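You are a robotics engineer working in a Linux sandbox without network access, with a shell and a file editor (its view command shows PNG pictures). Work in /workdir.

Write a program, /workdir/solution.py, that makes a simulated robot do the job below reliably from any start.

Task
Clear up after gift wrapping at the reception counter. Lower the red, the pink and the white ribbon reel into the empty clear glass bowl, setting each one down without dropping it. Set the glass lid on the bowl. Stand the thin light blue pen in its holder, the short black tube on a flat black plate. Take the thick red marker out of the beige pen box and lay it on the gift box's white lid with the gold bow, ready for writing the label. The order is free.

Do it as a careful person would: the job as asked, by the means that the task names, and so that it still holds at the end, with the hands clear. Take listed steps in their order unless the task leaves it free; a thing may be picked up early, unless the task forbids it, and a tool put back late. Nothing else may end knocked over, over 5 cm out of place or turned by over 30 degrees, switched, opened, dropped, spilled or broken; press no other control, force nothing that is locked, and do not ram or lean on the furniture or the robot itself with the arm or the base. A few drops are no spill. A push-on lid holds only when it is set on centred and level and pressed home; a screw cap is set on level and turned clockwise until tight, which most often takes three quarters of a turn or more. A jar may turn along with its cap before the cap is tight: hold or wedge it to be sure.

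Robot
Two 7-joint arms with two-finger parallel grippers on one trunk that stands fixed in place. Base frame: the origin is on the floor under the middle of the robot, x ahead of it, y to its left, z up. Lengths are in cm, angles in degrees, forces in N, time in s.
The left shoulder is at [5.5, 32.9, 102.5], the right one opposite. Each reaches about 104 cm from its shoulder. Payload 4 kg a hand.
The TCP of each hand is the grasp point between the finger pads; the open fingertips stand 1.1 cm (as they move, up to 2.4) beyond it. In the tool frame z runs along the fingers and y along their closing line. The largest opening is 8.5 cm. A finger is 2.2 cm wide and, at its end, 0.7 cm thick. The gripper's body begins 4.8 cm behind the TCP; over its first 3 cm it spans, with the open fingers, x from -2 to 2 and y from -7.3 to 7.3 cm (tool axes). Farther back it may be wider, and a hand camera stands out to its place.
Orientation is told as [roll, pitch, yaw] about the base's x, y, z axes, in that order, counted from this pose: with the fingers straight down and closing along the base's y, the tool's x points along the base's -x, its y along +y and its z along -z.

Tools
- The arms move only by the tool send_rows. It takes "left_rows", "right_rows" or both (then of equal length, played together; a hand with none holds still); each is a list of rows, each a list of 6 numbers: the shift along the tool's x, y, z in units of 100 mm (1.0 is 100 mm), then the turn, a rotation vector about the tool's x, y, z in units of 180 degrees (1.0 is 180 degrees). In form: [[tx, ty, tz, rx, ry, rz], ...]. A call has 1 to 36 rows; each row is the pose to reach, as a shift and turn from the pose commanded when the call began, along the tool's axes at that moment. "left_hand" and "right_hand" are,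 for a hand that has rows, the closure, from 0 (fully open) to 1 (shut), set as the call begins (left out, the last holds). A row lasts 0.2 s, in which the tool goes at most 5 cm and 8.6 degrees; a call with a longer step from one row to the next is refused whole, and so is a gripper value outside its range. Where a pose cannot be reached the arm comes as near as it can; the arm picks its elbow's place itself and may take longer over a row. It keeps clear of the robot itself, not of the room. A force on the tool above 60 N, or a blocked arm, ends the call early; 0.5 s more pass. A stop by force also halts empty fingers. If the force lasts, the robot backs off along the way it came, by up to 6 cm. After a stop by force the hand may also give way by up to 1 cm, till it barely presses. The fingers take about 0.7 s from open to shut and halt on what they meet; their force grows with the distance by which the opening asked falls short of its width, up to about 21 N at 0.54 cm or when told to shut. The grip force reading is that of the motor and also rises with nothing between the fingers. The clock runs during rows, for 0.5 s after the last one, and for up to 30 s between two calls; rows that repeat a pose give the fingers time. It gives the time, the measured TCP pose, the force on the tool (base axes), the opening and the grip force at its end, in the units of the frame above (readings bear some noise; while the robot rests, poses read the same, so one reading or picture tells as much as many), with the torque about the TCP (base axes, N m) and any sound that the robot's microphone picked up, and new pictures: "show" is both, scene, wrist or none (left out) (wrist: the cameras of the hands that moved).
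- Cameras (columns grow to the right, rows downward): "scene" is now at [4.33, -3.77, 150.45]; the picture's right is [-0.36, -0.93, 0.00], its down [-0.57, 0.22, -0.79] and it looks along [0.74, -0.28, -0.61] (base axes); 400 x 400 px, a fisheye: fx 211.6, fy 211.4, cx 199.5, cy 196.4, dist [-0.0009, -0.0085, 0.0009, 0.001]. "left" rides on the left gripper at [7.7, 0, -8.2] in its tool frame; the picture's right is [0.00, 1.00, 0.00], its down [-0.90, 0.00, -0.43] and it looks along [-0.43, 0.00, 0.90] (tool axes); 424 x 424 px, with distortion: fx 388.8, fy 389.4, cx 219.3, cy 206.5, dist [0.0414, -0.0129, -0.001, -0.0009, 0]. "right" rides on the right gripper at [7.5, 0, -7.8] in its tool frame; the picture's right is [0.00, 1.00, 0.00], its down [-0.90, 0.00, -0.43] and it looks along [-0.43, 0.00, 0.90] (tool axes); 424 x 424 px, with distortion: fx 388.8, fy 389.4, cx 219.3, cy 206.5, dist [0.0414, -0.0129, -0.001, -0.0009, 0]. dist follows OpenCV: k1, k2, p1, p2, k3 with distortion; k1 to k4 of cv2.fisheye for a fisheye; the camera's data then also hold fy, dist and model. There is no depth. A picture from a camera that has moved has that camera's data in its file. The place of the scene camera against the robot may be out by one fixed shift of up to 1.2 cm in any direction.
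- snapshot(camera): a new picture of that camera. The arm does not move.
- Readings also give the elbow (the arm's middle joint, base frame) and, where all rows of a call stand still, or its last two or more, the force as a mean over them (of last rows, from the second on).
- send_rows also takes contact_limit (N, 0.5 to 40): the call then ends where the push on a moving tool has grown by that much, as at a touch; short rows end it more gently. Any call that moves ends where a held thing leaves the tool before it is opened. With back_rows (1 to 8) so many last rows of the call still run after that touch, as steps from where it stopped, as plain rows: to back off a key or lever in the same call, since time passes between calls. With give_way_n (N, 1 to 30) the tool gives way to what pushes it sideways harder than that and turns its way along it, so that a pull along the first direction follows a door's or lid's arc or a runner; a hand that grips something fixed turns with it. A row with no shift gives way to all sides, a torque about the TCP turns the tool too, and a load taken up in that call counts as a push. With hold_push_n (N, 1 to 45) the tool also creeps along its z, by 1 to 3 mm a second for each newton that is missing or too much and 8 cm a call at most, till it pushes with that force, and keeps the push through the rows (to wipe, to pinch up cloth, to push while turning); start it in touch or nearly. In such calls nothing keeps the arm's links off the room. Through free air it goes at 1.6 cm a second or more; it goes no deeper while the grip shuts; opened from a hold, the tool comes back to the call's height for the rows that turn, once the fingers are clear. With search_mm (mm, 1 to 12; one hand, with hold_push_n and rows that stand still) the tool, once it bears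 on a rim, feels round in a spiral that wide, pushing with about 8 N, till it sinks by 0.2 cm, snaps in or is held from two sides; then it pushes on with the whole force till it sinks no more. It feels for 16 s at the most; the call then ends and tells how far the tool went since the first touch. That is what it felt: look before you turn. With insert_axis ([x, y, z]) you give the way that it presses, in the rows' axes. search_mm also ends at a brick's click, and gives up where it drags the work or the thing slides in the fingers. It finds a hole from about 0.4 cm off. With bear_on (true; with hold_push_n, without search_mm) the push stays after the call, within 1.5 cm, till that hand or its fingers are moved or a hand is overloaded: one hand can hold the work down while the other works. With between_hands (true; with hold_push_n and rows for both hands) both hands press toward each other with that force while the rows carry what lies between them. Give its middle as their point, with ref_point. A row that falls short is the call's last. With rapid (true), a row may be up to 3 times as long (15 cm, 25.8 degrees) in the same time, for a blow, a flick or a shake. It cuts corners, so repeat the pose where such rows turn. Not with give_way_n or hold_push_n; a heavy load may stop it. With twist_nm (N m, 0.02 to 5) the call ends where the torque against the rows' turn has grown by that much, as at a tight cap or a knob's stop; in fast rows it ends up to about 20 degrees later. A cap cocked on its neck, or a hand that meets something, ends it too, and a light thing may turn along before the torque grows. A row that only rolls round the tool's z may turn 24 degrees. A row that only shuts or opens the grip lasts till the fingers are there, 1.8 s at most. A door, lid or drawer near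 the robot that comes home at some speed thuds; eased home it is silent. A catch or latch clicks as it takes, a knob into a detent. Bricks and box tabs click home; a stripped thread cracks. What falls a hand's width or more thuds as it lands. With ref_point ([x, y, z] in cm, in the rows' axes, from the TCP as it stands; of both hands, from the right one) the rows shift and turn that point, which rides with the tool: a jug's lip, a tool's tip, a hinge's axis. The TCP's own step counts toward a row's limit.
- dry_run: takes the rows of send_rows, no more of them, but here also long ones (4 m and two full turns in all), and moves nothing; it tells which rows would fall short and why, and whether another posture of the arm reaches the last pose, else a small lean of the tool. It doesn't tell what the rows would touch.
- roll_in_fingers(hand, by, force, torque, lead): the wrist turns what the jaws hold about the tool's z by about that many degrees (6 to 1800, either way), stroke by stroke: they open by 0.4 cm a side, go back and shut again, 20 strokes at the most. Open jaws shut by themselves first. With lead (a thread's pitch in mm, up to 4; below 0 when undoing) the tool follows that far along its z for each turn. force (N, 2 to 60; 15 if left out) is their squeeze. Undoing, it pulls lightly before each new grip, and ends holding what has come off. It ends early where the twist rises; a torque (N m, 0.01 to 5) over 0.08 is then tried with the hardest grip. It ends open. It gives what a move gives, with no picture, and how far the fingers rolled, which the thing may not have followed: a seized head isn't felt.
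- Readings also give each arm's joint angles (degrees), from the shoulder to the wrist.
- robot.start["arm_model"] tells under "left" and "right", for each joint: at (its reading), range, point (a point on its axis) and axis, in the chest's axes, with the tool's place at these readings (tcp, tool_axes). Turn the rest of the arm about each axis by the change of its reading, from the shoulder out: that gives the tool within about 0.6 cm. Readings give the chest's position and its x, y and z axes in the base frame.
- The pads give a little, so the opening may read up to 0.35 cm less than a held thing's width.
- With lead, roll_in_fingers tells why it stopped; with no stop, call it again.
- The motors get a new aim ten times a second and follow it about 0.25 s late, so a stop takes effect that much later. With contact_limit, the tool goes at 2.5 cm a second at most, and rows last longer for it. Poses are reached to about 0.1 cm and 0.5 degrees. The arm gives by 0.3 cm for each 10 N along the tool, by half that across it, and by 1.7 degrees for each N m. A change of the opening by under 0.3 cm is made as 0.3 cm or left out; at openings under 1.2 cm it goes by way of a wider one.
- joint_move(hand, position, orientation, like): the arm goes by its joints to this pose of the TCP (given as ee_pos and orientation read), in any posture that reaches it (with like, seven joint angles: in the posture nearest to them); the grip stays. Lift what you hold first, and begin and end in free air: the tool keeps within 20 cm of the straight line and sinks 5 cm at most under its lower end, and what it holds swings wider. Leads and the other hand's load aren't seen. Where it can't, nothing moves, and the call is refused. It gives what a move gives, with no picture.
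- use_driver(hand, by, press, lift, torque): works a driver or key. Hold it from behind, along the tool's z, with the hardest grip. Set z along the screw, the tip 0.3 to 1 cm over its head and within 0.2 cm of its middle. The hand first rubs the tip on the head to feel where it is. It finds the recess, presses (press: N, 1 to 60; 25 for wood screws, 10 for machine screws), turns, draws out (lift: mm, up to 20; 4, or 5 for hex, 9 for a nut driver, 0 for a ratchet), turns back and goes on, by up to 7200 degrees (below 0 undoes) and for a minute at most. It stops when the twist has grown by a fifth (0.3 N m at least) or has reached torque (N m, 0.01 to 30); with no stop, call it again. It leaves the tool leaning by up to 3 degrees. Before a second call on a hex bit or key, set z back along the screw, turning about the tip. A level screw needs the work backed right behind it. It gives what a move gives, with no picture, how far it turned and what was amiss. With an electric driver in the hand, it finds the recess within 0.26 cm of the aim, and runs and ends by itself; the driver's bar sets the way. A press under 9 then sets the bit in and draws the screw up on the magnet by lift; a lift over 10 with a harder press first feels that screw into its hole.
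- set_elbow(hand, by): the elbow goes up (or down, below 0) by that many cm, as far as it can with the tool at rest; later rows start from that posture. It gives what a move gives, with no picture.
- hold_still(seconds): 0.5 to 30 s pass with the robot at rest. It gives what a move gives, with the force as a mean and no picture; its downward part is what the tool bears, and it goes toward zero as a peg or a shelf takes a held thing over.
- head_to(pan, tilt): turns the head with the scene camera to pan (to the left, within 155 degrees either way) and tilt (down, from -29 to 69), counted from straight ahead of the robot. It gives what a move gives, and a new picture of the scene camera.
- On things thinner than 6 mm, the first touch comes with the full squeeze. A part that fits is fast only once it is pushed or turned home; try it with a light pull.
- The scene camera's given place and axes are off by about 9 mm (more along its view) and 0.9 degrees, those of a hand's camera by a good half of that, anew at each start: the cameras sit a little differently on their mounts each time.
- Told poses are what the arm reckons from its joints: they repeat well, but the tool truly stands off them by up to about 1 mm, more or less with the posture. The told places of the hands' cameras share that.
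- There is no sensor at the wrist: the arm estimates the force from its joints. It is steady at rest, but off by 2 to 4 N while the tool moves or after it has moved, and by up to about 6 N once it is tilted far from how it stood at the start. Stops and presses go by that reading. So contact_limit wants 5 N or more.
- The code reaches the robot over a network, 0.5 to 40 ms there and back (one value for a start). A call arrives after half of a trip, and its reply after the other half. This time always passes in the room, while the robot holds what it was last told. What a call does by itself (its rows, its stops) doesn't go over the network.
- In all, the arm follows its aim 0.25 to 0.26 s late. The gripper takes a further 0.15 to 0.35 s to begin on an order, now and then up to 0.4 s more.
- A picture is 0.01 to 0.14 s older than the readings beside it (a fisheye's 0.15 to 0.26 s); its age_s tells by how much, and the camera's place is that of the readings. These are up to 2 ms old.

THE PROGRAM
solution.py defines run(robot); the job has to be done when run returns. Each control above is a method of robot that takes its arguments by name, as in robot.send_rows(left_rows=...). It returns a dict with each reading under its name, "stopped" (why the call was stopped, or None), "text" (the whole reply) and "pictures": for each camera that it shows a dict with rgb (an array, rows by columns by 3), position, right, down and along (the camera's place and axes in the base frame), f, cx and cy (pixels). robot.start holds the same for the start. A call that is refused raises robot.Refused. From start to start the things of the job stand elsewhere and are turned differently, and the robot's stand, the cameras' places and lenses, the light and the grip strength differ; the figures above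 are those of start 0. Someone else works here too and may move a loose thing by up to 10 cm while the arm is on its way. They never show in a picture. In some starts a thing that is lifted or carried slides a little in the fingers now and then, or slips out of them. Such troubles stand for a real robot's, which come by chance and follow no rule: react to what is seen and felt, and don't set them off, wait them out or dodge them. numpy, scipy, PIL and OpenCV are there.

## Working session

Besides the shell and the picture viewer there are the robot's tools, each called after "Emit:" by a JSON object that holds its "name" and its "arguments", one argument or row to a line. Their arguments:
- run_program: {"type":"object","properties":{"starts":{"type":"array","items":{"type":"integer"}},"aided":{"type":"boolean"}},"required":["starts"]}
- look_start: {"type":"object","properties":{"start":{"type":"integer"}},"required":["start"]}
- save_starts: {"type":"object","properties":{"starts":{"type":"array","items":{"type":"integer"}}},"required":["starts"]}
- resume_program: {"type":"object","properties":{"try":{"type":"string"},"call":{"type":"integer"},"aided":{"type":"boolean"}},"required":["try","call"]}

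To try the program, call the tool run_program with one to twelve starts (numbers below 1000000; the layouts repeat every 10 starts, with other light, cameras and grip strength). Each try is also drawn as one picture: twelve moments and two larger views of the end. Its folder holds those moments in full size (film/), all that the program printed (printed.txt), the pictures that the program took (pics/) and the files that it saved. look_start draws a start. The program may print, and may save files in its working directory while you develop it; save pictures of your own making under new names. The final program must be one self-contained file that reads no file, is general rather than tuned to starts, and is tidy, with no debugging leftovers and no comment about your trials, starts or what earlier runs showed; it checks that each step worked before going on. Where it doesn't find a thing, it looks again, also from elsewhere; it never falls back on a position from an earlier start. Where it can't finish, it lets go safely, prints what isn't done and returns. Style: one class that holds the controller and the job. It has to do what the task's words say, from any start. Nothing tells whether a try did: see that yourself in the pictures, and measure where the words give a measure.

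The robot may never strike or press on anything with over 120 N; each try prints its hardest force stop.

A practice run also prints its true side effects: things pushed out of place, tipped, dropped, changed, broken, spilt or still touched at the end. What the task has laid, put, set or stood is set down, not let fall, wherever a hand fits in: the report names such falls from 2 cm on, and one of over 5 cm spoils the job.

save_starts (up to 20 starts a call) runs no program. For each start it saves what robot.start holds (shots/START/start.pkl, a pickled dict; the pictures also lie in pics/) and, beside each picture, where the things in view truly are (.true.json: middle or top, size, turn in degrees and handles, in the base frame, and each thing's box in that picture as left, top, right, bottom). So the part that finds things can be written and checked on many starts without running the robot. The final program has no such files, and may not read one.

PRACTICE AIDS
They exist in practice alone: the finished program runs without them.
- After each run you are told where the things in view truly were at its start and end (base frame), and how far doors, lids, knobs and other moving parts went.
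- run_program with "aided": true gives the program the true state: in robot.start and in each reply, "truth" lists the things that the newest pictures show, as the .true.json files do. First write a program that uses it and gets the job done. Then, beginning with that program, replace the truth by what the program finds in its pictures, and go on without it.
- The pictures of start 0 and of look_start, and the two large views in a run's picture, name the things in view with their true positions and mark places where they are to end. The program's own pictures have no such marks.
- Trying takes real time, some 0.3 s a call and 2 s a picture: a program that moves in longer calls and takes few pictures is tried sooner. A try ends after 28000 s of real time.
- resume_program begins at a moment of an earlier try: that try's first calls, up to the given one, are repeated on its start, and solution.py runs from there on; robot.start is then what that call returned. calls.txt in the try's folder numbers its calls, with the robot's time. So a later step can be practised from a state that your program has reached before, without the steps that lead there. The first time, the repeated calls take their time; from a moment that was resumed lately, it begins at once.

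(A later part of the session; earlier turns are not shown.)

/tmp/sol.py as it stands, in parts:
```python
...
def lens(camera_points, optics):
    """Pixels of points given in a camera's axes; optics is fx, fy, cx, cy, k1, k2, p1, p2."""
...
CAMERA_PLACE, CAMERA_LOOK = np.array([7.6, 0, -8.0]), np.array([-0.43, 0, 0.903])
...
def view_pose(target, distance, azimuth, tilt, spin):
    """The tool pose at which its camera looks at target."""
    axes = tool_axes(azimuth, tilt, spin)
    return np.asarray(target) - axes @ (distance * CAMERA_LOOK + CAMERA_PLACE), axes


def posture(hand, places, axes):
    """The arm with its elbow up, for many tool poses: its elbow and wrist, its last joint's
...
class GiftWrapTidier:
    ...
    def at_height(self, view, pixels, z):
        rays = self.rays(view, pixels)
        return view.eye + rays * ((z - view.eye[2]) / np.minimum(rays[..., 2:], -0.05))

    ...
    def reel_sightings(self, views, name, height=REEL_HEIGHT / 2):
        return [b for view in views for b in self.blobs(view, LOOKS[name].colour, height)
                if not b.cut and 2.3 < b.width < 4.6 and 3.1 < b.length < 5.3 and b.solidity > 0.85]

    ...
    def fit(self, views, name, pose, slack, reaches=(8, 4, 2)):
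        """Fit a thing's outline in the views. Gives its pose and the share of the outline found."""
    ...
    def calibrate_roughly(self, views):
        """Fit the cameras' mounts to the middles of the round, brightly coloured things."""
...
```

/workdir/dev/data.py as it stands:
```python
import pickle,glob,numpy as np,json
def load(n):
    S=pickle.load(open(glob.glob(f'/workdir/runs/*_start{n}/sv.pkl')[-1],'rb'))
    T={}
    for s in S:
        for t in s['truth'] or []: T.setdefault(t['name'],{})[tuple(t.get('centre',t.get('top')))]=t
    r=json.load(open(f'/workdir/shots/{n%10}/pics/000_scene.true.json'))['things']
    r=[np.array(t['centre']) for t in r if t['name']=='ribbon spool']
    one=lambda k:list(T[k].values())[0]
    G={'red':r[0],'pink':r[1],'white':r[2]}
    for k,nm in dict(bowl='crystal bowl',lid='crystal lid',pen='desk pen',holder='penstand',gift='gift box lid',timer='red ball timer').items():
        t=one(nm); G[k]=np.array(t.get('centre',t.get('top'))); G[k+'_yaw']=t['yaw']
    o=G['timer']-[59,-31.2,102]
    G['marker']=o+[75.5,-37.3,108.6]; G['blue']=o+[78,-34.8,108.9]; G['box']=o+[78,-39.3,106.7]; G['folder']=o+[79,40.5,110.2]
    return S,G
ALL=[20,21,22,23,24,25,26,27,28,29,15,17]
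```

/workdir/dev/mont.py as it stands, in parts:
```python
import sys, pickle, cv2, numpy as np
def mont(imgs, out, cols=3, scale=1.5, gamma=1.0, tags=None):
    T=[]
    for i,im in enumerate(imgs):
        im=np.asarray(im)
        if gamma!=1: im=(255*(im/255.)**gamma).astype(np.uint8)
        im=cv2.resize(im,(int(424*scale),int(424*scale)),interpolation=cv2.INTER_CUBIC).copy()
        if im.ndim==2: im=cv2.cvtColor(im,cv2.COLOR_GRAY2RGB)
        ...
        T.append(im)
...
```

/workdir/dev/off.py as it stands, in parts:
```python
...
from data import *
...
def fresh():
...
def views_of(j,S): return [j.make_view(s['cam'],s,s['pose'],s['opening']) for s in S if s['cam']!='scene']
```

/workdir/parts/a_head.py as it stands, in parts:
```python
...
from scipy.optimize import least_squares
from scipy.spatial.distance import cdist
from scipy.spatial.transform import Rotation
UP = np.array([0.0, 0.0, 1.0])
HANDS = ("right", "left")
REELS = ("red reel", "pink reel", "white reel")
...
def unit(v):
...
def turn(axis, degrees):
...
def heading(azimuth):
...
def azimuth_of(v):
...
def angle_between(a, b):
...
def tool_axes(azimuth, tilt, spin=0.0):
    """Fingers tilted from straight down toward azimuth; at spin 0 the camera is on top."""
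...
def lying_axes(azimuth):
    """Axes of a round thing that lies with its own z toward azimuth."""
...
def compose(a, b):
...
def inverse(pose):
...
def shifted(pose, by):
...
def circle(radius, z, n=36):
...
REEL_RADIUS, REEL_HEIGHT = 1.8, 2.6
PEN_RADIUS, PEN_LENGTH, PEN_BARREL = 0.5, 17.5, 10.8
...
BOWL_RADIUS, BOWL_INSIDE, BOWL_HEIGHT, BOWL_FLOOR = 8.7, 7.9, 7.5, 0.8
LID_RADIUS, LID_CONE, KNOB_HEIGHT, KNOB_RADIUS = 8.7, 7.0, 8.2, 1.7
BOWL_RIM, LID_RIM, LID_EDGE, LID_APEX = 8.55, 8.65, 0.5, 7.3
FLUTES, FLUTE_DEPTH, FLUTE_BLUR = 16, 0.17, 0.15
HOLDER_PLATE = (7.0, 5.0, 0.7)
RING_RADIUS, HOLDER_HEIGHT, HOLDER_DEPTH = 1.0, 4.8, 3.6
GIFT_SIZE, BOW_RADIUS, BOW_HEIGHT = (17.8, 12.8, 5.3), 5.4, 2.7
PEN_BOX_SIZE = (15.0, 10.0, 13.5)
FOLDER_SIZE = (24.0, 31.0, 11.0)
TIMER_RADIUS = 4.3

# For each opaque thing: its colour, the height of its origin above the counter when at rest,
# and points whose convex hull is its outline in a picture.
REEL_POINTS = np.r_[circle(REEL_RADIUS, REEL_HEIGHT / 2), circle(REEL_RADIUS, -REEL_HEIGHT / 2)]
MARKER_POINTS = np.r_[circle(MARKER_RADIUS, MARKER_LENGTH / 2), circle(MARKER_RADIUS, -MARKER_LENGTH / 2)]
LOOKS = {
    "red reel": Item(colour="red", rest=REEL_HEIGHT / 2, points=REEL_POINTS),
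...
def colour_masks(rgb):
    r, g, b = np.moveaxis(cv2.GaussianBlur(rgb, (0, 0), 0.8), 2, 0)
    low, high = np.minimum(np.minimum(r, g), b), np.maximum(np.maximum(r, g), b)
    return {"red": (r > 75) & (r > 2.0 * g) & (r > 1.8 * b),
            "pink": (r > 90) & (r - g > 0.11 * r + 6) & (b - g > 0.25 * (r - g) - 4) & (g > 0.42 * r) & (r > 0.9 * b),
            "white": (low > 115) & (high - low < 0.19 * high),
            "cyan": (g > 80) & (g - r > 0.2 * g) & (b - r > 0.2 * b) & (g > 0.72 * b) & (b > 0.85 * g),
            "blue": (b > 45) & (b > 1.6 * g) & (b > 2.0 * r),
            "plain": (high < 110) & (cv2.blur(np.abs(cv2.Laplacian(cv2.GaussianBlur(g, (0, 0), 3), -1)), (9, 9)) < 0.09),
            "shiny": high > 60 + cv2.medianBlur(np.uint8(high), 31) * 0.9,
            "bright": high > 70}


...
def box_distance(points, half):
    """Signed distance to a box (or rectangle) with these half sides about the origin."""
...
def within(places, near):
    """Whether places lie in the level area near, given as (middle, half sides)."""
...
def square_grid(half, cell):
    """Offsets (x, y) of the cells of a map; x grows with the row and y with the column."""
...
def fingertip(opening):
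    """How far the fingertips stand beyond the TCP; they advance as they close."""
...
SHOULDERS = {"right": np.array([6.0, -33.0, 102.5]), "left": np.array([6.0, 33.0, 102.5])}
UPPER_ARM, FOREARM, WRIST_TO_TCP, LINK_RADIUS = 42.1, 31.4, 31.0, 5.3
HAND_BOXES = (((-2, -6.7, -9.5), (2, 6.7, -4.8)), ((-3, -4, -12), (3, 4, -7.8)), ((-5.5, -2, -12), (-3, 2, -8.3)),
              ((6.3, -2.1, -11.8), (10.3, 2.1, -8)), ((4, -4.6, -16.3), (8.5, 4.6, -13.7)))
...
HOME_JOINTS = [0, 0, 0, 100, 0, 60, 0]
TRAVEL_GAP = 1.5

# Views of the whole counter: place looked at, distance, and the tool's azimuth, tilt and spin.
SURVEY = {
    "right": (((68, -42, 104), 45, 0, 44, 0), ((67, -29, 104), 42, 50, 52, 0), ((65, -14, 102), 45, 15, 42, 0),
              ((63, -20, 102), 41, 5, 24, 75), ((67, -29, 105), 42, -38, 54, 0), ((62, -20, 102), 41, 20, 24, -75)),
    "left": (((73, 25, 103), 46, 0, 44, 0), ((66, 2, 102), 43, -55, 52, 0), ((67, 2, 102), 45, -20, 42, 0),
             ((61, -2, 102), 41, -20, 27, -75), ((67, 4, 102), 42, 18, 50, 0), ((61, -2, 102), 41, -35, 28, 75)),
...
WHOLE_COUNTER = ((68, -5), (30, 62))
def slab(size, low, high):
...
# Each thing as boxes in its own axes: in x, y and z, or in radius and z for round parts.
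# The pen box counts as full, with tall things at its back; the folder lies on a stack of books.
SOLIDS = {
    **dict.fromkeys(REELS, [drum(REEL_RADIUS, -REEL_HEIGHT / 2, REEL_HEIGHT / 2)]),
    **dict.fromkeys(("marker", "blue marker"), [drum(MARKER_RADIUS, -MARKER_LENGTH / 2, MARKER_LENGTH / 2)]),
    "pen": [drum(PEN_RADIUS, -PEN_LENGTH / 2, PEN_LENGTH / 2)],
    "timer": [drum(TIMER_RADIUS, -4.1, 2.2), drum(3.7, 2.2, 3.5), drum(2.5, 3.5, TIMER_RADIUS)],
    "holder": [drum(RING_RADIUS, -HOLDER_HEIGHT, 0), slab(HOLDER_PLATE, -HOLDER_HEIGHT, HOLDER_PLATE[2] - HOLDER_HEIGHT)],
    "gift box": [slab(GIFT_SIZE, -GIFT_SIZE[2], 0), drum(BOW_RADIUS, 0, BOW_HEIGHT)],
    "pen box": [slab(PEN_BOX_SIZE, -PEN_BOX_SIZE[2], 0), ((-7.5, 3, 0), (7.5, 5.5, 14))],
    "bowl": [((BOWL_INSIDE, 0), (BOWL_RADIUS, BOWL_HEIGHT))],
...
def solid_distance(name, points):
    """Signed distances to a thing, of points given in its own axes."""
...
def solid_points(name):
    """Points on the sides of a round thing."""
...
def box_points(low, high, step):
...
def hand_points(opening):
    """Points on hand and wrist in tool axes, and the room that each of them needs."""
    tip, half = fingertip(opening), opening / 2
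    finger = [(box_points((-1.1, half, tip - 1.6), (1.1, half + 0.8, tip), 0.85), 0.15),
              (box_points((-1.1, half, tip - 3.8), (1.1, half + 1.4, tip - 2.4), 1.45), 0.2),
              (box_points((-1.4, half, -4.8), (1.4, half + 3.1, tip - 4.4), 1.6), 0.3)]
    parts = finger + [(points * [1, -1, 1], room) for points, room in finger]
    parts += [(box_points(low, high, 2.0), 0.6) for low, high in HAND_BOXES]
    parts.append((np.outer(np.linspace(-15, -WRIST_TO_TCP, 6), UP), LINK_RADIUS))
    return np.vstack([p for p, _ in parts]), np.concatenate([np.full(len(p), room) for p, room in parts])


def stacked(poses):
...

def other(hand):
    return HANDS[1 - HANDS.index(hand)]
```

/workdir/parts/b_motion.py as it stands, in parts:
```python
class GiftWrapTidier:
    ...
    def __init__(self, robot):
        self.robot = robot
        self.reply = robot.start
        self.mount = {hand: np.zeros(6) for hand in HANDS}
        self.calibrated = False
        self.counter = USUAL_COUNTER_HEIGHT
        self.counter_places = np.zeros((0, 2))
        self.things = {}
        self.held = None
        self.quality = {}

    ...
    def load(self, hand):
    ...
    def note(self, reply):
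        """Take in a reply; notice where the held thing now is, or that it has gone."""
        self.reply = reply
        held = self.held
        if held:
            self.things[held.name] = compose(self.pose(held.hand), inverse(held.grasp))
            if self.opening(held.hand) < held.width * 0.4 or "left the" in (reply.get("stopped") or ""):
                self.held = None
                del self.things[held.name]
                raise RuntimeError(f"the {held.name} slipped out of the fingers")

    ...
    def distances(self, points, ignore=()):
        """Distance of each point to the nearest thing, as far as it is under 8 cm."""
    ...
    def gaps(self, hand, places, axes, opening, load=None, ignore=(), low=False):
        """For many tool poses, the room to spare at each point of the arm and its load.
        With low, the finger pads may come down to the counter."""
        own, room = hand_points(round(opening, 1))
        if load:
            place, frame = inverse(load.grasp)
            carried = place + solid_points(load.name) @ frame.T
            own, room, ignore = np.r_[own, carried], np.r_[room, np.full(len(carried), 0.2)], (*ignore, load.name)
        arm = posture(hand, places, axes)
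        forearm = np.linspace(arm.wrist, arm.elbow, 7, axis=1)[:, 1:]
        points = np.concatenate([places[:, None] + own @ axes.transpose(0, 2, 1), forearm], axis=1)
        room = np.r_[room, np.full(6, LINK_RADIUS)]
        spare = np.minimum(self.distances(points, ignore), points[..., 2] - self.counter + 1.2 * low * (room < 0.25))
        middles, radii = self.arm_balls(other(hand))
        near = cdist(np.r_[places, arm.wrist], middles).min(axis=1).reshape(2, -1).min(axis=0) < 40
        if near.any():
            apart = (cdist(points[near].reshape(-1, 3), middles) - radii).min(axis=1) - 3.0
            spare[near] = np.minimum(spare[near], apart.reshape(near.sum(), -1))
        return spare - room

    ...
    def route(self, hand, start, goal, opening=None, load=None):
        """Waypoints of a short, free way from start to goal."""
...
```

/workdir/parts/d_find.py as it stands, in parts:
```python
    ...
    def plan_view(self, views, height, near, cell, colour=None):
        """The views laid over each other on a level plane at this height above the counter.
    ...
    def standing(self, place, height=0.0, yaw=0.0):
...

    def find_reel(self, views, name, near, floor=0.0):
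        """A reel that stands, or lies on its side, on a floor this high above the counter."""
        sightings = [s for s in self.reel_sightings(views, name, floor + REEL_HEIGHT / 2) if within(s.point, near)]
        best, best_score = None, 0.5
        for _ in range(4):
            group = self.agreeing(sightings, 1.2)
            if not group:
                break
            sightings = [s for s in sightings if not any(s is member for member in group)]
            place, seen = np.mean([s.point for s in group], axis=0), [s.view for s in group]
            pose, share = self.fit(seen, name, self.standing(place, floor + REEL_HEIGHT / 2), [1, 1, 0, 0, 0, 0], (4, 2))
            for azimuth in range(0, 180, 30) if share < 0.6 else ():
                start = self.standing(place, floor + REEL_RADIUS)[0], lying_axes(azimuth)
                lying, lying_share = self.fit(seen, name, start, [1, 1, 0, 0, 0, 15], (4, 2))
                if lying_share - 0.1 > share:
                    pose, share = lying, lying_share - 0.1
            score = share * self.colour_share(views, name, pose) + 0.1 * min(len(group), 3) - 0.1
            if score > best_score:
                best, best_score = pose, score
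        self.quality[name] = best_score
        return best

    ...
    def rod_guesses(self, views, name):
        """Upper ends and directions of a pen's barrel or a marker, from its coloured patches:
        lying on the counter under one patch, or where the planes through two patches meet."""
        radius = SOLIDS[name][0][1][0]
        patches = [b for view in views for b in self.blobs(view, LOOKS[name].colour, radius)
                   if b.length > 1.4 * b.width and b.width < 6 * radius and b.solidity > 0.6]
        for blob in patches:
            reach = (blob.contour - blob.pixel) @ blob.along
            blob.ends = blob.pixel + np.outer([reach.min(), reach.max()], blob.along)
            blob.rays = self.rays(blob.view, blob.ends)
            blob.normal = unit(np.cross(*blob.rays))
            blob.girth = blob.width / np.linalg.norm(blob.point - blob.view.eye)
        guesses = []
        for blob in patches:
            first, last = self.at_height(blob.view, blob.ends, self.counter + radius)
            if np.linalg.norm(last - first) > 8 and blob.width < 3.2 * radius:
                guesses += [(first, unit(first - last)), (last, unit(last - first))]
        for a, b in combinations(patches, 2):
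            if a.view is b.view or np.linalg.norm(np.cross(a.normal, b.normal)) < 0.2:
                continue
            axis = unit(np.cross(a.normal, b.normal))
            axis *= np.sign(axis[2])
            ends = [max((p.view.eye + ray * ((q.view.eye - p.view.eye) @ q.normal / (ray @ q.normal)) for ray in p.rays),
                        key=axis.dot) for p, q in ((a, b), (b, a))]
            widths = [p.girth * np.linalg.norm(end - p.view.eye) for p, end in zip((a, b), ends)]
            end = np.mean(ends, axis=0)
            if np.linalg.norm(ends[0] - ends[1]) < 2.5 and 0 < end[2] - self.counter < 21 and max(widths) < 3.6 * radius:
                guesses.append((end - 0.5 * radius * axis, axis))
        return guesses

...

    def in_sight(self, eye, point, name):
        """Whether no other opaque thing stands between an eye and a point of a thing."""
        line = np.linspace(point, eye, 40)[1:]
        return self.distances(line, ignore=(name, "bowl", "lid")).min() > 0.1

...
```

```bash
cd /workdir/dev; cat > t4.py <<'E'
from off import *
opt=np.array([388.8,389.4,219.3,206.5,0.04,0,0,0])
C=np.array([[0,1,0],[-.903,0,-.43],[-.43,0,.903]]).T
P={'mk':(75.5,-37.3,117),'rimFL':(73,-31,113.5),'rimBR':(83,-47,113.5),'hold':(76,-28,104),'gift':(63.5,-46,105),'timer':(59,-31,104),'red':(54,-13,101),'pink':(60,-24,101),'bowl':(68,-13,107)}
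for v in [((68,-42,104),45,0,44,0),((70,-40,107),47,0,46,0),((67,-29,104),42,50,52,0),((70,-32,107),46,42,54,0),((71,-33,108),46,35,54,0),((67,-29,105),42,-38,54,0),((70,-33,107),46,-30,55,0),((71,-34,108),46,-28,55,0),((65,-14,102),45,15,42,0),((63,-20,102),41,5,24,75),((62,-20,102),41,20,24,-75)]:
    p,R=view_pose(*v); eye=p+R@CAMERA_PLACE; a=posture('right',p[None],R[None])
    o=[]
    for k,q in P.items():
        px=[lens((np.add(q,d)-eye)@R@C,opt) for d in((0,0,0),(5,0,0),(0,-5,0))]
        o.append(k+':'+''.join('x' if 20<u[0]<404 and 20<u[1]<404 and not(u[1]>250 and abs(u[0]-212)>115) else '-' for u in px))
    print(v,p.round(),a.reach.round(2),' '.join(o))
E
python3 t4.py
```

```text
((68, -42, 104), 45, 0, 44, 0) [ 54. -42. 136.] [1.] mk:xxx rimFL:xxx rimBR:x-x hold:xxx gift:xxx timer:xxx red:--- pink:-xx bowl:---
((70, -40, 107), 47, 0, 46, 0) [ 54. -40. 140.] [1.] mk:xxx rimFL:xxx rimBR:xxx hold:xxx gift:xxx timer:xxx red:--- pink:--x bowl:--x
((67, -29, 104), 42, 50, 52, 0) [ 56. -42. 131.] [1.] mk:x-- rimFL:xxx rimBR:--- hold:xxx gift:x-- timer:xxx red:xxx pink:xxx bowl:xxx
((70, -32, 107), 46, 42, 54, 0) [ 55. -45. 137.] [1.] mk:xxx rimFL:xxx rimBR:--- hold:xxx gift:xxx timer:xxx red:xxx pink:xxx bowl:xxx
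((71, -33, 108), 46, 35, 54, 0) [ 55. -44. 138.] [1.] mk:xxx rimFL:xxx rimBR:x-- hold:xxx gift:xxx timer:xxx red:-x- pink:xxx bowl:xxx
((67, -29, 105), 42, -38, 54, 0) [ 53. -18. 131.] [1.] mk:x-- rimFL:xxx rimBR:--- hold:xxx gift:xxx timer:xxx red:-xx pink:xxx bowl:-xx
((70, -33, 107), 46, -30, 55, 0) [ 52. -23. 136.] [1.] mk:xxx rimFL:xxx rimBR:xxx hold:xxx gift:xxx timer:xxx red:-x- pink:xxx bowl:--x
((71, -34, 108), 46, -28, 55, 0) [ 53. -24. 137.] [1.] mk:xxx rimFL:xxx rimBR:xxx hold:xxx gift:xxx timer:xxx red:--- pink:xxx bowl:--x
((65, -14, 102), 45, 15, 42, 0) [ 52. -17. 134.] [1.] mk:--- rimFL:--- rimBR:--- hold:xx- gift:--- timer:-x- red:xxx pink:xx- bowl:xxx
((63, -20, 102), 41, 5, 24, 75) [ 54. -30. 130.] [1.] mk:--- rimFL:xx- rimBR:--- hold:xxx gift:--- timer:xxx red:xxx pink:xxx bowl:xxx
((62, -20, 102), 41, 20, 24, -75) [ 50. -14. 130.] [1.] mk:--- rimFL:--- rimBR:--- hold:--x gift:--- timer:xxx red:xxx pink:xxx bowl:xxx
```

```bash
cd /workdir; python3 - <<'E'
s=open('parts/a_head.py').read()
a=s.index('    "right": (((68, -42, 104)'); b=s.index('    "left": (((73, 25')
s=s[:a]+'''    "right": (((70, -40, 107), 47, 0, 46, 0), ((70, -32, 107), 46, 42, 54, 0), ((65, -14, 102), 45, 15, 42, 0),
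              ((63, -20, 102), 41, 5, 24, 75), ((70, -33, 107), 46, -30, 55, 0), ((62, -20, 102), 41, 20, 24, -75)),
'''+s[b:]
s=s.replace('''    "pen box": [slab(PEN_BOX_SIZE, -PEN_BOX_SIZE[2], 0), ((-7.5, 3, 0), (7.5, 5.5, 14))],''',
'''    "pen box": [((-7.5, -5, -13.5), (7.5, -4.3, 0)), ((-7.5, -5, -13.5), (-6.8, 5, 0)),
                ((6.8, -5, -13.5), (7.5, 5, 0)), ((-7.5, 3.2, -13.5), (7.5, 5.5, 14))],''')
s=s.replace("# The pen box counts as full, with tall things at its back;","# Tall things stand at the pen box's back wall;")
s=s.replace('''            "shiny":''','''            "dark": (high < 90) | ((high < 150) & (r - b < 0.14 * r)),
            "shiny":''')
s=s.replace("from scipy.spatial.distance","from scipy.spatial import ConvexHull\nfrom scipy.spatial.distance")
s=s.replace('''def other(hand):''','''def radius_of(name):
    return SOLIDS[name][0][1][0]


def is_lying(pose):
    return abs(pose[1][2, 2]) < 0.2


def variants(name, pose):
    """The poses of a round thing that are the same as this one. Lying, its own x points down."""
    if not is_lying(pose):
        return [(pose[0], pose[1] @ turn(UP, yaw)) for yaw in range(0, 360, 15)]
    axis = pose[1][:, 2]
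    down = unit(axis[2] * axis - UP)
    return [(pose[0], np.c_[down, np.cross(end * axis, down), end * axis]) for end in (1, -1)[:1 + (name != "pen")]]


def grasps(name, lying):
    """The ways to hold a thing: tool poses in its own axes, and the width between the fingers."""
    def grasp(axes, along, depth, width=2 * radius_of(name)):
        return Item(pose=(along * UP + (depth - fingertip(width)) * axes[:, 2], axes), width=width)

    found = []
    for tilt, spin in product(range(0, 140, 5), (0, 180)):
        axes, sine, cosine = tool_axes(0, tilt, spin), np.sin(np.radians(tilt)), np.cos(np.radians(tilt))
        if lying and tilt >= 40 and tilt % 10 == 0:
            depth = min(1.0, (0.8 * radius_of(name) - 1.1 * abs(cosine)) / sine)
            found += [grasp(axes, along, depth) for along in GRIP_PLACES.get(name, (0.0,))]
        elif lying:
            continue
        elif name in REELS and tilt <= 60:
            found.append(grasp(axes, tilt / 70, (tilt / 70 + REEL_HEIGHT / 2 - 0.35 - 1.1 * sine) / cosine))
        elif name == "lid" and tilt <= 60:
            found.append(grasp(axes, KNOB_HEIGHT, 1.3, 2 * KNOB_RADIUS))
        elif name in GRIP_PLACES and 30 <= tilt <= 90:
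            found += [grasp(axes, along, 1.0) for along in GRIP_PLACES[name]]
    if lying and name in REELS:
        found += [grasp(np.c_[np.cross(side * UP, heading(roll)), side * UP, heading(roll)], 0.0, 0.7, REEL_HEIGHT)
                  for roll, side in product(range(-50, 51, 10), (1, -1))]
    return found


def other(hand):''')
s=s.replace('''TRAVEL_GAP = 1.5
''','''TRAVEL_GAP = 1.5
STANDOFF = 9.0
''')
s=s.replace('''TIMER_RADIUS = 4.3
''','''TIMER_RADIUS = 4.3

# Where along its axis a rod may be held, what each thing ends on, and from how high it is let down.
GRIP_PLACES = {"pen": (2.5, 5.5), "marker": (0.0, 6.95)}
SUPPORTS = {**dict.fromkeys(REELS, "bowl"), "marker": "gift box", "pen": "holder", "lid": "bowl"}
HOVER = {**dict.fromkeys(REELS, 1.5), "marker": 2.0, "pen": HOLDER_DEPTH + 1.2, "lid": 2.5}
''')
open('parts/a_head.py','w').write(s)
s=open('parts/d_find.py').read()
s=s.replace("SOLIDS[name][0][1][0]","radius_of(name)")
s=s.replace('''    def find_reel(self, views, name, near, floor=0.0):
        """A reel that stands, or lies on its side, on a floor this high above the counter."""
        sightings = [s for s in self.reel_sightings(views, name, floor + REEL_HEIGHT / 2) if within(s.point, near)]''',
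'''    def in_bowl(self, place):
        return "bowl" in self.things and np.linalg.norm((place - self.things["bowl"][0])[:2]) < BOWL_INSIDE - 1

    def find_reel(self, views, name, near):
        """A reel that stands, or lies on its side, on the counter or in the bowl."""
        sightings = [s for s in self.reel_sightings(views, name) if within(s.point, near)]''')
s=s.replace('''[s.view for s in group]
            pose, share = self.fit(seen, name, self.standing(place, floor + REEL_HEIGHT / 2), [1, 1, 0, 0, 0, 0], (4, 2))''','''[s.view for s in group]
            floor = BOWL_FLOOR * self.in_bowl(place)
            place = np.mean([self.at_height(s.view, s.pixel, self.counter + floor + REEL_HEIGHT / 2) for s in group], axis=0)
            pose, share = self.fit(seen, name, self.standing(place, floor + REEL_HEIGHT / 2), [1, 1, 0, 0, 0, 0], (5, 2))''')
s=s.replace('''    def in_sight(''','''    def find_counter(self, views):
        """The dark, bare part of the counter's top in front of and between the things on it."""
        plan = self.plan_view(views, 0.0, WHOLE_COUNTER, 1.0, "dark")
        stands = np.array([self.things[n][0][:2] for n in self.things if n != "folder"])
        bare = (plan.share * (plan.seen + 0.5) > 0.8 * plan.seen) & (plan.seen > 2.5)
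        bare &= (plan.places[..., 0] < stands[:, 0].max() - 4) & (np.abs(plan.places[..., 1] - WHOLE_COUNTER[0][1]) < 35)
        labels = cv2.connectedComponents(cv2.morphologyEx(np.uint8(bare), cv2.MORPH_OPEN, np.ones((3, 3), np.uint8)))[1]
        largest = np.argmax(np.bincount(labels.ravel(), minlength=2)[1:]) + 1
        self.counter_edges = ConvexHull(np.r_[plan.places[labels == largest], stands]).equations

    def in_sight(''')
open('parts/d_find.py','w').write(s)
s=open('parts/b_motion.py').read()
s=s.replace("self.counter_places = np.zeros((0, 2))","self.counter_edges = None")
s=s.replace("self.reply = reply\n","self.reply = {**self.reply, \"stopped\": None, **reply}\n")
s=s.replace('"left the" in (reply.get("stopped") or "")','"left the" in (self.reply["stopped"] or "")')
s=s.replace("inverse(held.grasp)","inverse(held.pose)").replace("inverse(load.grasp)","inverse(load.pose)")
open('parts/b_motion.py','w').write(s)
E
cat > parts/e_plan.py <<'E'
    # ---------------------------------------------------------------- planning

    def room_at(self, name, poses, ignore=()):
        """The distance that a thing would keep from the others in each of these poses."""
        places, axes = stacked(poses)
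        points = places[:, None] + solid_points(name) @ axes.transpose(0, 2, 1)
        return self.distances(points, (name, *ignore)).min(axis=1)

    def resting(self, name, places, floor):
        """Poses of a thing set down at these places, in groups that are the same to the eye."""
        if name in GRIP_PLACES or is_lying(self.things[name]):
            return [[(self.standing(place, floor + radius_of(name))[0], lying_axes(azimuth))]
                    for place in places for azimuth in range(0, 360, 15)]
        return [variants(name, self.standing(place, floor - SOLIDS[name][0][0][1])) for place in places]

    def goals(self, name):
        """The poses in which a thing may end, and how well liked each of them is."""
        place, axes = self.things[SUPPORTS[name]]
        if name == "lid":
            groups = [variants(name, (place + LID_SEAT * UP, np.eye(3)))]
        elif name == "pen":
            groups = [variants(name, (place + (PEN_LENGTH / 2 - HOLDER_DEPTH) * UP, np.eye(3)))]
        elif name == "marker":
            groups = self.resting(name, [place], GIFT_SIZE[2] + BOW_HEIGHT)
        else:
            groups = self.resting(name, place + np.r_[circle(4.4, 0, 18), circle(3.0, 0, 12), circle(1.5, 0, 6)], BOWL_FLOOR)
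        firsts = [group[0] for group in groups]
        liking = self.room_at(name, firsts, () if name in REELS else (SUPPORTS[name],)) / (0.6 if name in REELS else 2.0) - 0.5
        if name in REELS and any(not self.is_done(reel) for reel in REELS if reel != name):
            liking = np.minimum(liking, self.packing(name, np.array([pose[0] for pose in firsts])))
        return [(pose, like) for group, like in zip(groups, liking) if like > 0 for pose in group]

    def packing(self, name, places):
        """Liking for places in the bowl that leave room for the reels still to come:
        out toward the far side, one on either hand."""
        middle = self.things["bowl"][0]
        bearing = azimuth_of(middle - SHOULDERS["right"])
        spots = [middle + 4.4 * heading(bearing + side) for side in (45, -45)]
        taken = [self.things[reel][0] for reel in REELS if reel != name and self.is_done(reel)]
        spot = max(spots, key=lambda s: min([np.linalg.norm((s - t)[:2]) for t in taken], default=0))
        return 0.05 + 0.7 * np.exp(-np.linalg.norm((places - spot)[:, :2], axis=1) / 2.0)

    def spare_places(self, name):
        """Groups of poses on the bare counter where a thing can be left for a while."""
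        places = (np.asarray(WHOLE_COUNTER[0]) + square_grid(WHOLE_COUNTER[1], 2.5)).reshape(-1, 2)

        def inside(points):
            return -(points[..., :2] @ self.counter_edges[:, :2].T + self.counter_edges[:, 2]).max(axis=-1)

        places = places[inside(places) > 3.0]
        places = places[self.distances(np.c_[places, np.full(len(places), self.counter + 0.5)], (name,)) > 2.0]
        groups = self.resting(name, places, 0.0)
        if not groups:
            return []
        places, axes = stacked([group[0] for group in groups])
        edge = inside(places[:, None] + solid_points(name) @ axes.transpose(0, 2, 1)).min(axis=1)
        room = np.minimum(self.room_at(name, [group[0] for group in groups]), edge + 0.5)
        return [groups[k] for k in np.argsort(-room)[:400] if room[k] > 1.0]

    def stopovers(self, name):
        """Poses on the counter from which another grasp takes a thing to its goal, with their likings."""
        groups, goals = self.spare_places(name), self.goals(name)
        if not groups or not goals:
            return []
        poses = [pose for group in groups for pose in group]
        onward = sorted(((self.put_ease(name, hand, grasp, goals).max(), hand, grasp)
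                         for hand, grasp in product(HANDS, grasps(name, is_lying(poses[0])))), key=lambda option: -option[0])
        eases = [np.minimum(ease, self.pick_ease(name, hand, grasp, poses)) for ease, hand, grasp in onward[:8]]
        liking = np.max(eases, axis=0).reshape(len(groups), -1).max(axis=1)
        return [(pose, liking[k]) for k in np.argsort(-liking)[:40 * 24 // len(groups[0]) // 4] if liking[k] > 0
                for pose in groups[k]]

    def lift_height(self, name):
        """How far a thing is raised before it is carried off: out of the pen box or the holder, if it is in."""
        place, axes = self.things[name]
        if name not in GRIP_PLACES or is_lying((place, axes)):
            return 2.0
        lowest = place[2] + SOLIDS[name][0][0][1] * abs(axes[2, 2])
        rims = [self.things[n][0][2] for n in ("pen box", "holder") if n in self.things
                and np.linalg.norm((place - self.things[n][0])[:2]) < (8 if n == "pen box" else 3)]
        return max([2.0] + [rim + 1.5 - lowest for rim in rims])

    @staticmethod
    def tool_poses(poses, grasp):
        places, axes = stacked(poses)
        return places + axes @ grasp.pose[0], axes @ grasp.pose[1]

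    def pick_ease(self, name, hand, grasp, poses):
        """How well a hand could come in, grip and lift with this grasp, for each pose of the thing."""
        places, axes = self.tool_poses(poses, grasp)
        ease = np.ones(len(places)) * 2
        lift = self.lift_height(name) if np.allclose(poses[0][0], self.things[name][0]) else 2.0
        for shift in (0.0, -STANDOFF * axes[:, :, 2], lift * UP, -STANDOFF / 2 * axes[:, :, 2]):
            keep = ease > 0
            ease[keep] = np.minimum(ease[keep], self.ease(hand, (places + shift)[keep], axes[keep], grasp.width + OPEN_TO_TAKE,
                                                          enough=1.5, ignore=(name,), low=True))
        return ease

    def put_ease(self, name, hand, grasp, goals):
        """How well a hand with this grasp could set the thing down and let go, for each goal."""
        places, axes = self.tool_poses([pose for pose, _ in goals], grasp)
        ease = np.array([like for _, like in goals])
        fits = np.full(len(goals), 2.0)
        for rise in (0.0, HOVER[name]):
            keep = fits > 0
            fits[keep] = np.minimum(fits[keep], self.ease(hand, places[keep] + rise * UP, axes[keep], grasp.width + OPEN_TO_LEAVE,
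                                                          ignore=(name,), low=True))
        return np.minimum(ease, fits) * (1 + 0.1 * fits.clip(0, 1))

    def plan(self, name):
        """Choose hand, grasp and goal for a thing; the goal is a stopover where no one grasp does it."""
        starts = variants(name, self.things[name])
        picks = []
        for hand, grasp in product(HANDS, grasps(name, is_lying(starts[0]))):
            eases = self.pick_ease(name, hand, grasp, starts)
            if eases.max() > 0:
                picks.append(Item(name=name, hand=hand, pose=grasp.pose, width=grasp.width,
                                  start=starts[np.argmax(eases)], ease=eases.max()))
        picks.sort(key=lambda pick: -pick.ease)
        options = self.options(picks, self.goals(name), True)
        if not options or options[0].ease < 0.25:
            options = sorted(options[:15] + self.options(picks[:12], self.stopovers(name), False), key=lambda o: -o.ease)
        for option in options[:30]:
            tool = compose(option.pick.start, option.pick.pose)
            try:
                self.way_to_goal(option.pick, shifted(tool, self.lift_height(name) * UP), option.goal)
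            except RuntimeError:
                continue
            return option
        raise RuntimeError(f"no grasp takes the {name} to its place")

    def options(self, picks, goals, final):
        """The best goals for each of these ways to hold a thing, best first."""
        found = []
        for pick in picks if goals else []:
            eases = self.put_ease(pick.name, pick.hand, pick, goals)
            found += [Item(pick=pick, goal=goals[k][0], final=final, ease=min(pick.ease, eases[k]) + 0.1 * (pick.ease * eases[k]))
                      for k in np.argsort(-eases)[:4] if eases[k] > 0]
        return sorted(found, key=lambda option: -option.ease)

    def way_to_goal(self, load, start, goal):
        hover = shifted(compose(goal, load.pose), HOVER[load.name] * UP)
        return self.route(load.hand, start, hover, load.width, load)

    def is_done(self, name):
        """Whether a thing, as last seen, is where it belongs."""
        if name not in self.things or SUPPORTS[name] not in self.things or (self.held and self.held.name == name):
            return False
        place, axes = compose(inverse(self.things[SUPPORTS[name]]), self.things[name])
        if name == "lid":
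            return np.hypot(*place[:2]) < 1.2 and abs(place[2] - LID_SEAT) < 1
        if name == "pen":
            mouth = place - axes[:, 2] * place[2] / max(axes[2, 2], 0.1)
            return axes[2, 2] > 0.95 and np.hypot(*mouth[:2]) < 0.7 and place[2] < PEN_LENGTH / 2 - HOLDER_DEPTH + 1.2
        if name == "marker":
            return box_distance(place[:2], np.array(GIFT_SIZE[:2]) / 2) < -0.5 and 0 < place[2] < 4.6 and abs(axes[2, 2]) < 0.4
        return self.in_bowl(self.things[name][0])

E
sed -i 's/^STANDOFF = 9.0/STANDOFF, OPEN_TO_TAKE, OPEN_TO_LEAVE = 9.0, 2.2, 1.0/; s/^FLUTES, FLUTE_DEPTH/LID_SEAT = 7.5\nFLUTES, FLUTE_DEPTH/' parts/a_head.py
cat > dev/p1.py <<'E'
from off import *
import functools
def world(n):
    S,G=load(n); j=fresh(); T=j.things; I=np.eye(3)
    for k in REELS: T[k]=(G[k.split()[0]],I)
    T['pen']=(G['pen'],lying_axes(90)); T['marker']=(G['marker'],I); T['blue marker']=(G['blue'],I); T['timer']=(G['timer']+[0,0,2.1],I)
    T['holder']=(G['holder']+[0,0,3.6],turn(UP,G['holder_yaw'])); T['gift box']=(G['gift']-[0,0,.4],turn(UP,-85)); T['pen box']=(G['box']+[0,0,6.8],turn(UP,-90))
    T['bowl']=(G['bowl']-[0,0,3.8],I); T['lid']=(G['lid']-[0,0,5],I); T['folder']=(G['folder']+[0,0,.8],turn(UP,-16))
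    V=views_of(j,S); j.calibrate_roughly(V); j.find_counter(V); j.counter=100.
    return j
def ats(R):
    z=R[:,2]; az=azimuth_of(z); t=angle_between(z,-UP); return '(az%.0f t%.0f s%.0f)'%(az,t,azimuth_of(tool_axes(az,t).T@R[:,0]))
def show(j,o,dt):
    p=o.pick; a=compose(p.start,p.pose); b=compose(o.goal,p.pose); name=p.name
    w=j.way_to_goal(p,shifted(a,j.lift_height(name)*UP),o.goal)
    rel=(o.goal[0]-j.things[SUPPORTS[name]][0])[:2] if o.final else o.goal[0][:2]
    print('  ',name,p.hand[0],'' if o.final else 'RELAY',ats(a[1]),'->',ats(b[1]),rel.round(1),'e %.2f %.2f'%(p.ease,o.ease),'vias',len(w)-1,'top %.0f'%max(q[0][2] for q in w),'%.1fs'%dt)
if __name__=='__main__':
  for n in map(int,sys.argv[1].split(',')):
    j=world(n); print(n,j.things['bowl'][0],j.things['white reel'][0])
    for name in (sys.argv[2].split(',') if len(sys.argv)>2 else REELS+('marker','pen','lid')):
        for k in range(3):
            t=time.time()
            try: o=j.plan(name)
            except RuntimeError as e: print('  ',e,time.time()-t); break
            show(j,o,time.time()-t); j.things[name]=o.goal
            if o.final: break
E
cd dev; python3 p1.py 20,24
```

```text
20 [ 67.  -11.6 100. ] [ 70.9  23.8 101.3]
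   red reel r  (az0 t30 s0) -> (az60 t30 s0) [2.2 3.8] e 1.22 0.75 vias 2 top 113 3.1s
   pink reel r  (az-15 t30 s0) -> (az-60 t30 s0) [ 2.2 -3.8] e 1.20 0.29 vias 2 top 113 2.5s
   no grasp takes the white reel to its place 2.660665512084961
   marker r  (az15 t60 s-0) -> (az-90 t30 s180) [0. 0.] e 0.59 0.63 vias 1 top 133 0.5s
   pen l  (az-90 t20 s180) -> (az-15 t70 s-0) [0. 0.] e 0.99 1.12 vias 1 top 121 0.3s
   lid r  (az15 t40 s0) -> (az0 t40 s0) [0. 0.] e 1.28 1.46 vias 1 top 119 0.5s
24 [ 75.7 -12.  100. ] [ 86.6  22.2 101.3]
   red reel r  (az0 t35 s0) -> (az60 t35 s0) [2.2 3.8] e 1.21 0.58 vias 2 top 113 1.9s
   no grasp takes the pink reel to its place 3.0991649627685547
   no grasp takes the white reel to its place 1.835893154144287
   marker r  (az15 t60 s-0) -> (az-30 t30 s-180) [0. 0.] e 0.59 0.63 vias 1 top 117 0.4s
   pen l  (az-90 t20 s180) -> (az-30 t70 s-0) [0. 0.] e 0.60 0.32 vias 1 top 121 0.2s
   lid r  (az15 t45 s0) -> (az0 t45 s0) [0. 0.] e 1.28 1.46 vias 1 top 119 0.5s
```

```bash
cd /workdir; python3 - <<'E'
s=open('parts/a_head.py').read()
s=s.replace("HAND_BOXES = (((-2, -6.7, -9.5), (2, 6.7, -4.8)),","HAND_BOXES = (((-2, -3.8, -7.8), (2, 3.8, -4.8)),")
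a=s.index("    finger = [(box_points((-1.1, half, tip - 1.6)"); b=s.index("    parts = finger + ")
s=s[:a]+'''    knuckle = -6.4 - 1.7 * (fingertip(0) - tip)
    links = [(half + 1.6, tip - 4.0), (half + 3.1, tip - 5.2), (6.9, knuckle), (6.0, knuckle - 1.2), (4.0, -9.5)]
    finger = [(box_points((-1.1, half, tip - 1.6), (1.1, half + 0.8, tip), 0.85), 0.15),
              (box_points((-1.1, half, tip - 3.8), (1.1, half + 1.4, tip - 2.6), 1.45), 0.2),
              (box_points((-1.9, half, tip - 6.2), (1.9, half + 1.4, tip - 4.6), 1.9), 0.3),
              (np.vstack([np.linspace((x, *a), (x, *b), 3, endpoint=False)
                          for x in (-1.4, 1.4) for a, b in zip(links, links[1:])]), 0.35)]
'''+s[b:]
s=s.replace("STANDOFF, OPEN_TO_TAKE, OPEN_TO_LEAVE = 9.0,","STANDOFF, OPEN_TO_TAKE, OPEN_TO_LEAVE = 8.0,")
open('parts/a_head.py','w').write(s)

s=open('parts/e_plan.py').read()
a=s.index("        else:\n            groups = self.resting(name, place + np.r_"); b=s.index("    def spare_places")
s=s[:a]+'''        else:
            spots = np.r_[circle(5.0, 0, 20), circle(3.8, 0, 18), circle(2.5, 0, 12), circle(1.2, 0, 6)]
            groups = self.resting(name, place + spots, BOWL_FLOOR)
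        room = self.room_at(name, [group[0] for group in groups], () if name in REELS else (SUPPORTS[name],))
        goals = [(pose, min(like, 1.2)) for group, like in zip(groups, 2 * room - 0.5 if name in REELS else room / 2 - 0.5)
                 if like > 0 for pose in group]
        to_come = sum(not self.is_done(reel) for reel in REELS if reel != name)
        return self.packed(name, goals, to_come) if name in REELS and to_come and goals else goals

    def packed(self, name, goals, to_come):
        """Goals in the bowl, liked no better than the room they leave for the reels still to come."""
        spots, spot_of = np.unique([pose[0][:2] for pose, _ in goals], axis=0, return_inverse=True)
        spots = np.c_[spots, np.full(len(spots), self.counter + BOWL_FLOOR + REEL_HEIGHT / 2)]
        later = [(pose, 1.0) for spot in spots for pose in variants(name, (spot, np.eye(3)))]
        eases, homes, rooms = [], [], []
        for hand, grasp in product(HANDS, grasps(name, False)[2:16:2]):
            ease = self.put_ease(name, hand, grasp, later)
            good = np.flatnonzero(ease > 0.1)
            if len(good):
                places, axes = self.tool_poses([later[k][0] for k in good], grasp)
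                own, room = hand_points(grasp.width + OPEN_TO_LEAVE)
                points = (places[:, None] + own[room < 0.25] @ axes.transpose(0, 2, 1)).reshape(-1, 3)
                fingers = np.array([solid_distance(name, points - spot).reshape(len(good), -1).min(axis=1) for spot in spots])
                eases.append(ease[good])
                homes.append(good * len(spots) // len(later))
                rooms.append(np.minimum(fingers - 0.2, 2 * (cdist(spots, spots[homes[-1]]) - 2 * REEL_RADIUS) - 0.5))
        if not eases:
            return goals
        eases, homes, rooms = np.concatenate(eases), np.concatenate(homes), np.hstack(rooms)
        outlook = np.minimum(eases, rooms)
        if to_come > 1:
            outlook = np.array([np.minimum(row, np.minimum(row, rooms).max(axis=1)[homes]) for row in outlook])
        outlook = np.maximum(outlook.max(axis=1), 0.01)
        return [(pose, min(like, outlook[spot])) for (pose, like), spot in zip(goals, spot_of.ravel())]

'''+s[b:]
a=s.index("    def pick_ease"); b=s.index("    def plan(self")
s=s[:a]+'''    def access(self, name, hand, grasp, poses, opening, rise, enough):
        """How well a hand with this grasp comes in, fits and rises, for each pose of the thing."""
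        places, axes = self.tool_poses(poses, grasp)
        shifts = (0.0, -STANDOFF * axes[:, :, 2], rise * UP, -STANDOFF / 2 * axes[:, :, 2])
        ease = np.where(np.all([posture(hand, places + shift, axes).reach > 0 for shift in shifts[:3]], axis=0), 2.0, -1.0)
        for shift in shifts:
            keep = ease > 0
            if keep.any():
                ease[keep] = np.minimum(ease[keep], self.ease(hand, (places + shift)[keep], axes[keep], opening,
                                                              enough, ignore=(name,), low=True))
        return ease

    def pick_ease(self, name, hand, grasp, poses, rise=2.0):
        return self.access(name, hand, grasp, poses, grasp.width + OPEN_TO_TAKE, rise, 1.3)

    def put_ease(self, name, hand, grasp, goals):
        fits = self.access(name, hand, grasp, [pose for pose, _ in goals], grasp.width + OPEN_TO_LEAVE, HOVER[name], 1.0)
        return np.minimum([like for _, like in goals], fits) * (1 + 0.1 * fits.clip(0, 1))

'''+s[b:]
s=s.replace("eases = self.pick_ease(name, hand, grasp, starts)","eases = self.pick_ease(name, hand, grasp, starts, self.lift_height(name))")
s=s.replace('''        hover = shifted(compose(goal, load.pose), HOVER[load.name] * UP)
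        return self.route(load.hand, start, hover, load.width, load)
''','''        """Waypoints that bring a held thing over its goal; reels and the marker come in along the fingers."""
        hover = shifted(compose(goal, load.pose), HOVER[load.name] * UP)
        if load.name in ("pen", "lid"):
            return self.route(load.hand, start, hover, load.width, load)
        gate = shifted(compose(goal, load.pose), UP - STANDOFF * hover[1][:, 2])
        return self.route(load.hand, start, gate, load.width, load) + self.route(load.hand, gate, hover, load.width, load)
''')
open('parts/e_plan.py','w').write(s)
E
cd dev; python3 p1.py 20,24
```

```text
20 [ 67.  -11.6 100. ] [ 70.9  23.8 101.3]
   red reel r  (az0 t30 s0) -> (az-45 t30 s-0) [ 2.9 -2.4] e 1.23 1.02 vias 3 top 114 4.4s
   pink reel r  (az-105 t10 s-0) -> (az0 t10 s0) [-1.2  0. ] e 1.21 0.93 vias 2 top 113 3.3s
   white reel r  (az45 t40 s0) -> (az90 t40 s0) [0. 5.] e 0.61 0.65 vias 2 top 113 1.1s
   marker r  (az15 t60 s-0) -> (az-30 t30 s-180) [0. 0.] e 0.68 0.72 vias 1 top 118 0.4s
   pen l  (az-90 t10 s180) -> (az-15 t80 s-0) [0. 0.] e 1.16 1.31 vias 1 top 121 0.5s
   lid r  (az15 t40 s0) -> (az0 t40 s0) [0. 0.] e 1.30 1.47 vias 1 top 119 0.7s
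24 [ 75.7 -12.  100. ] [ 86.6  22.2 101.3]
   red reel r  (az0 t25 s0) -> (az0 t25 s0) [1.2 0. ] e 1.23 0.43 vias 2 top 114 2.4s
   pink reel r  (az-30 t35 s-0) -> (az60 t35 s0) [2.9 4. ] e 1.23 0.48 vias 3 top 114 1.9s
   no grasp takes the white reel to its place 2.277242660522461
   marker r  (az15 t60 s-0) -> (az-30 t30 s-180) [0. 0.] e 0.69 0.72 vias 1 top 118 0.3s
   pen l  (az-90 t20 s180) -> (az-60 t70 s-0) [0. 0.] e 0.43 0.47 vias 1 top 118 0.4s
   lid r  (az15 t45 s0) -> (az0 t45 s0) [0. 0.] e 1.30 1.47 vias 1 top 119 0.6s
```

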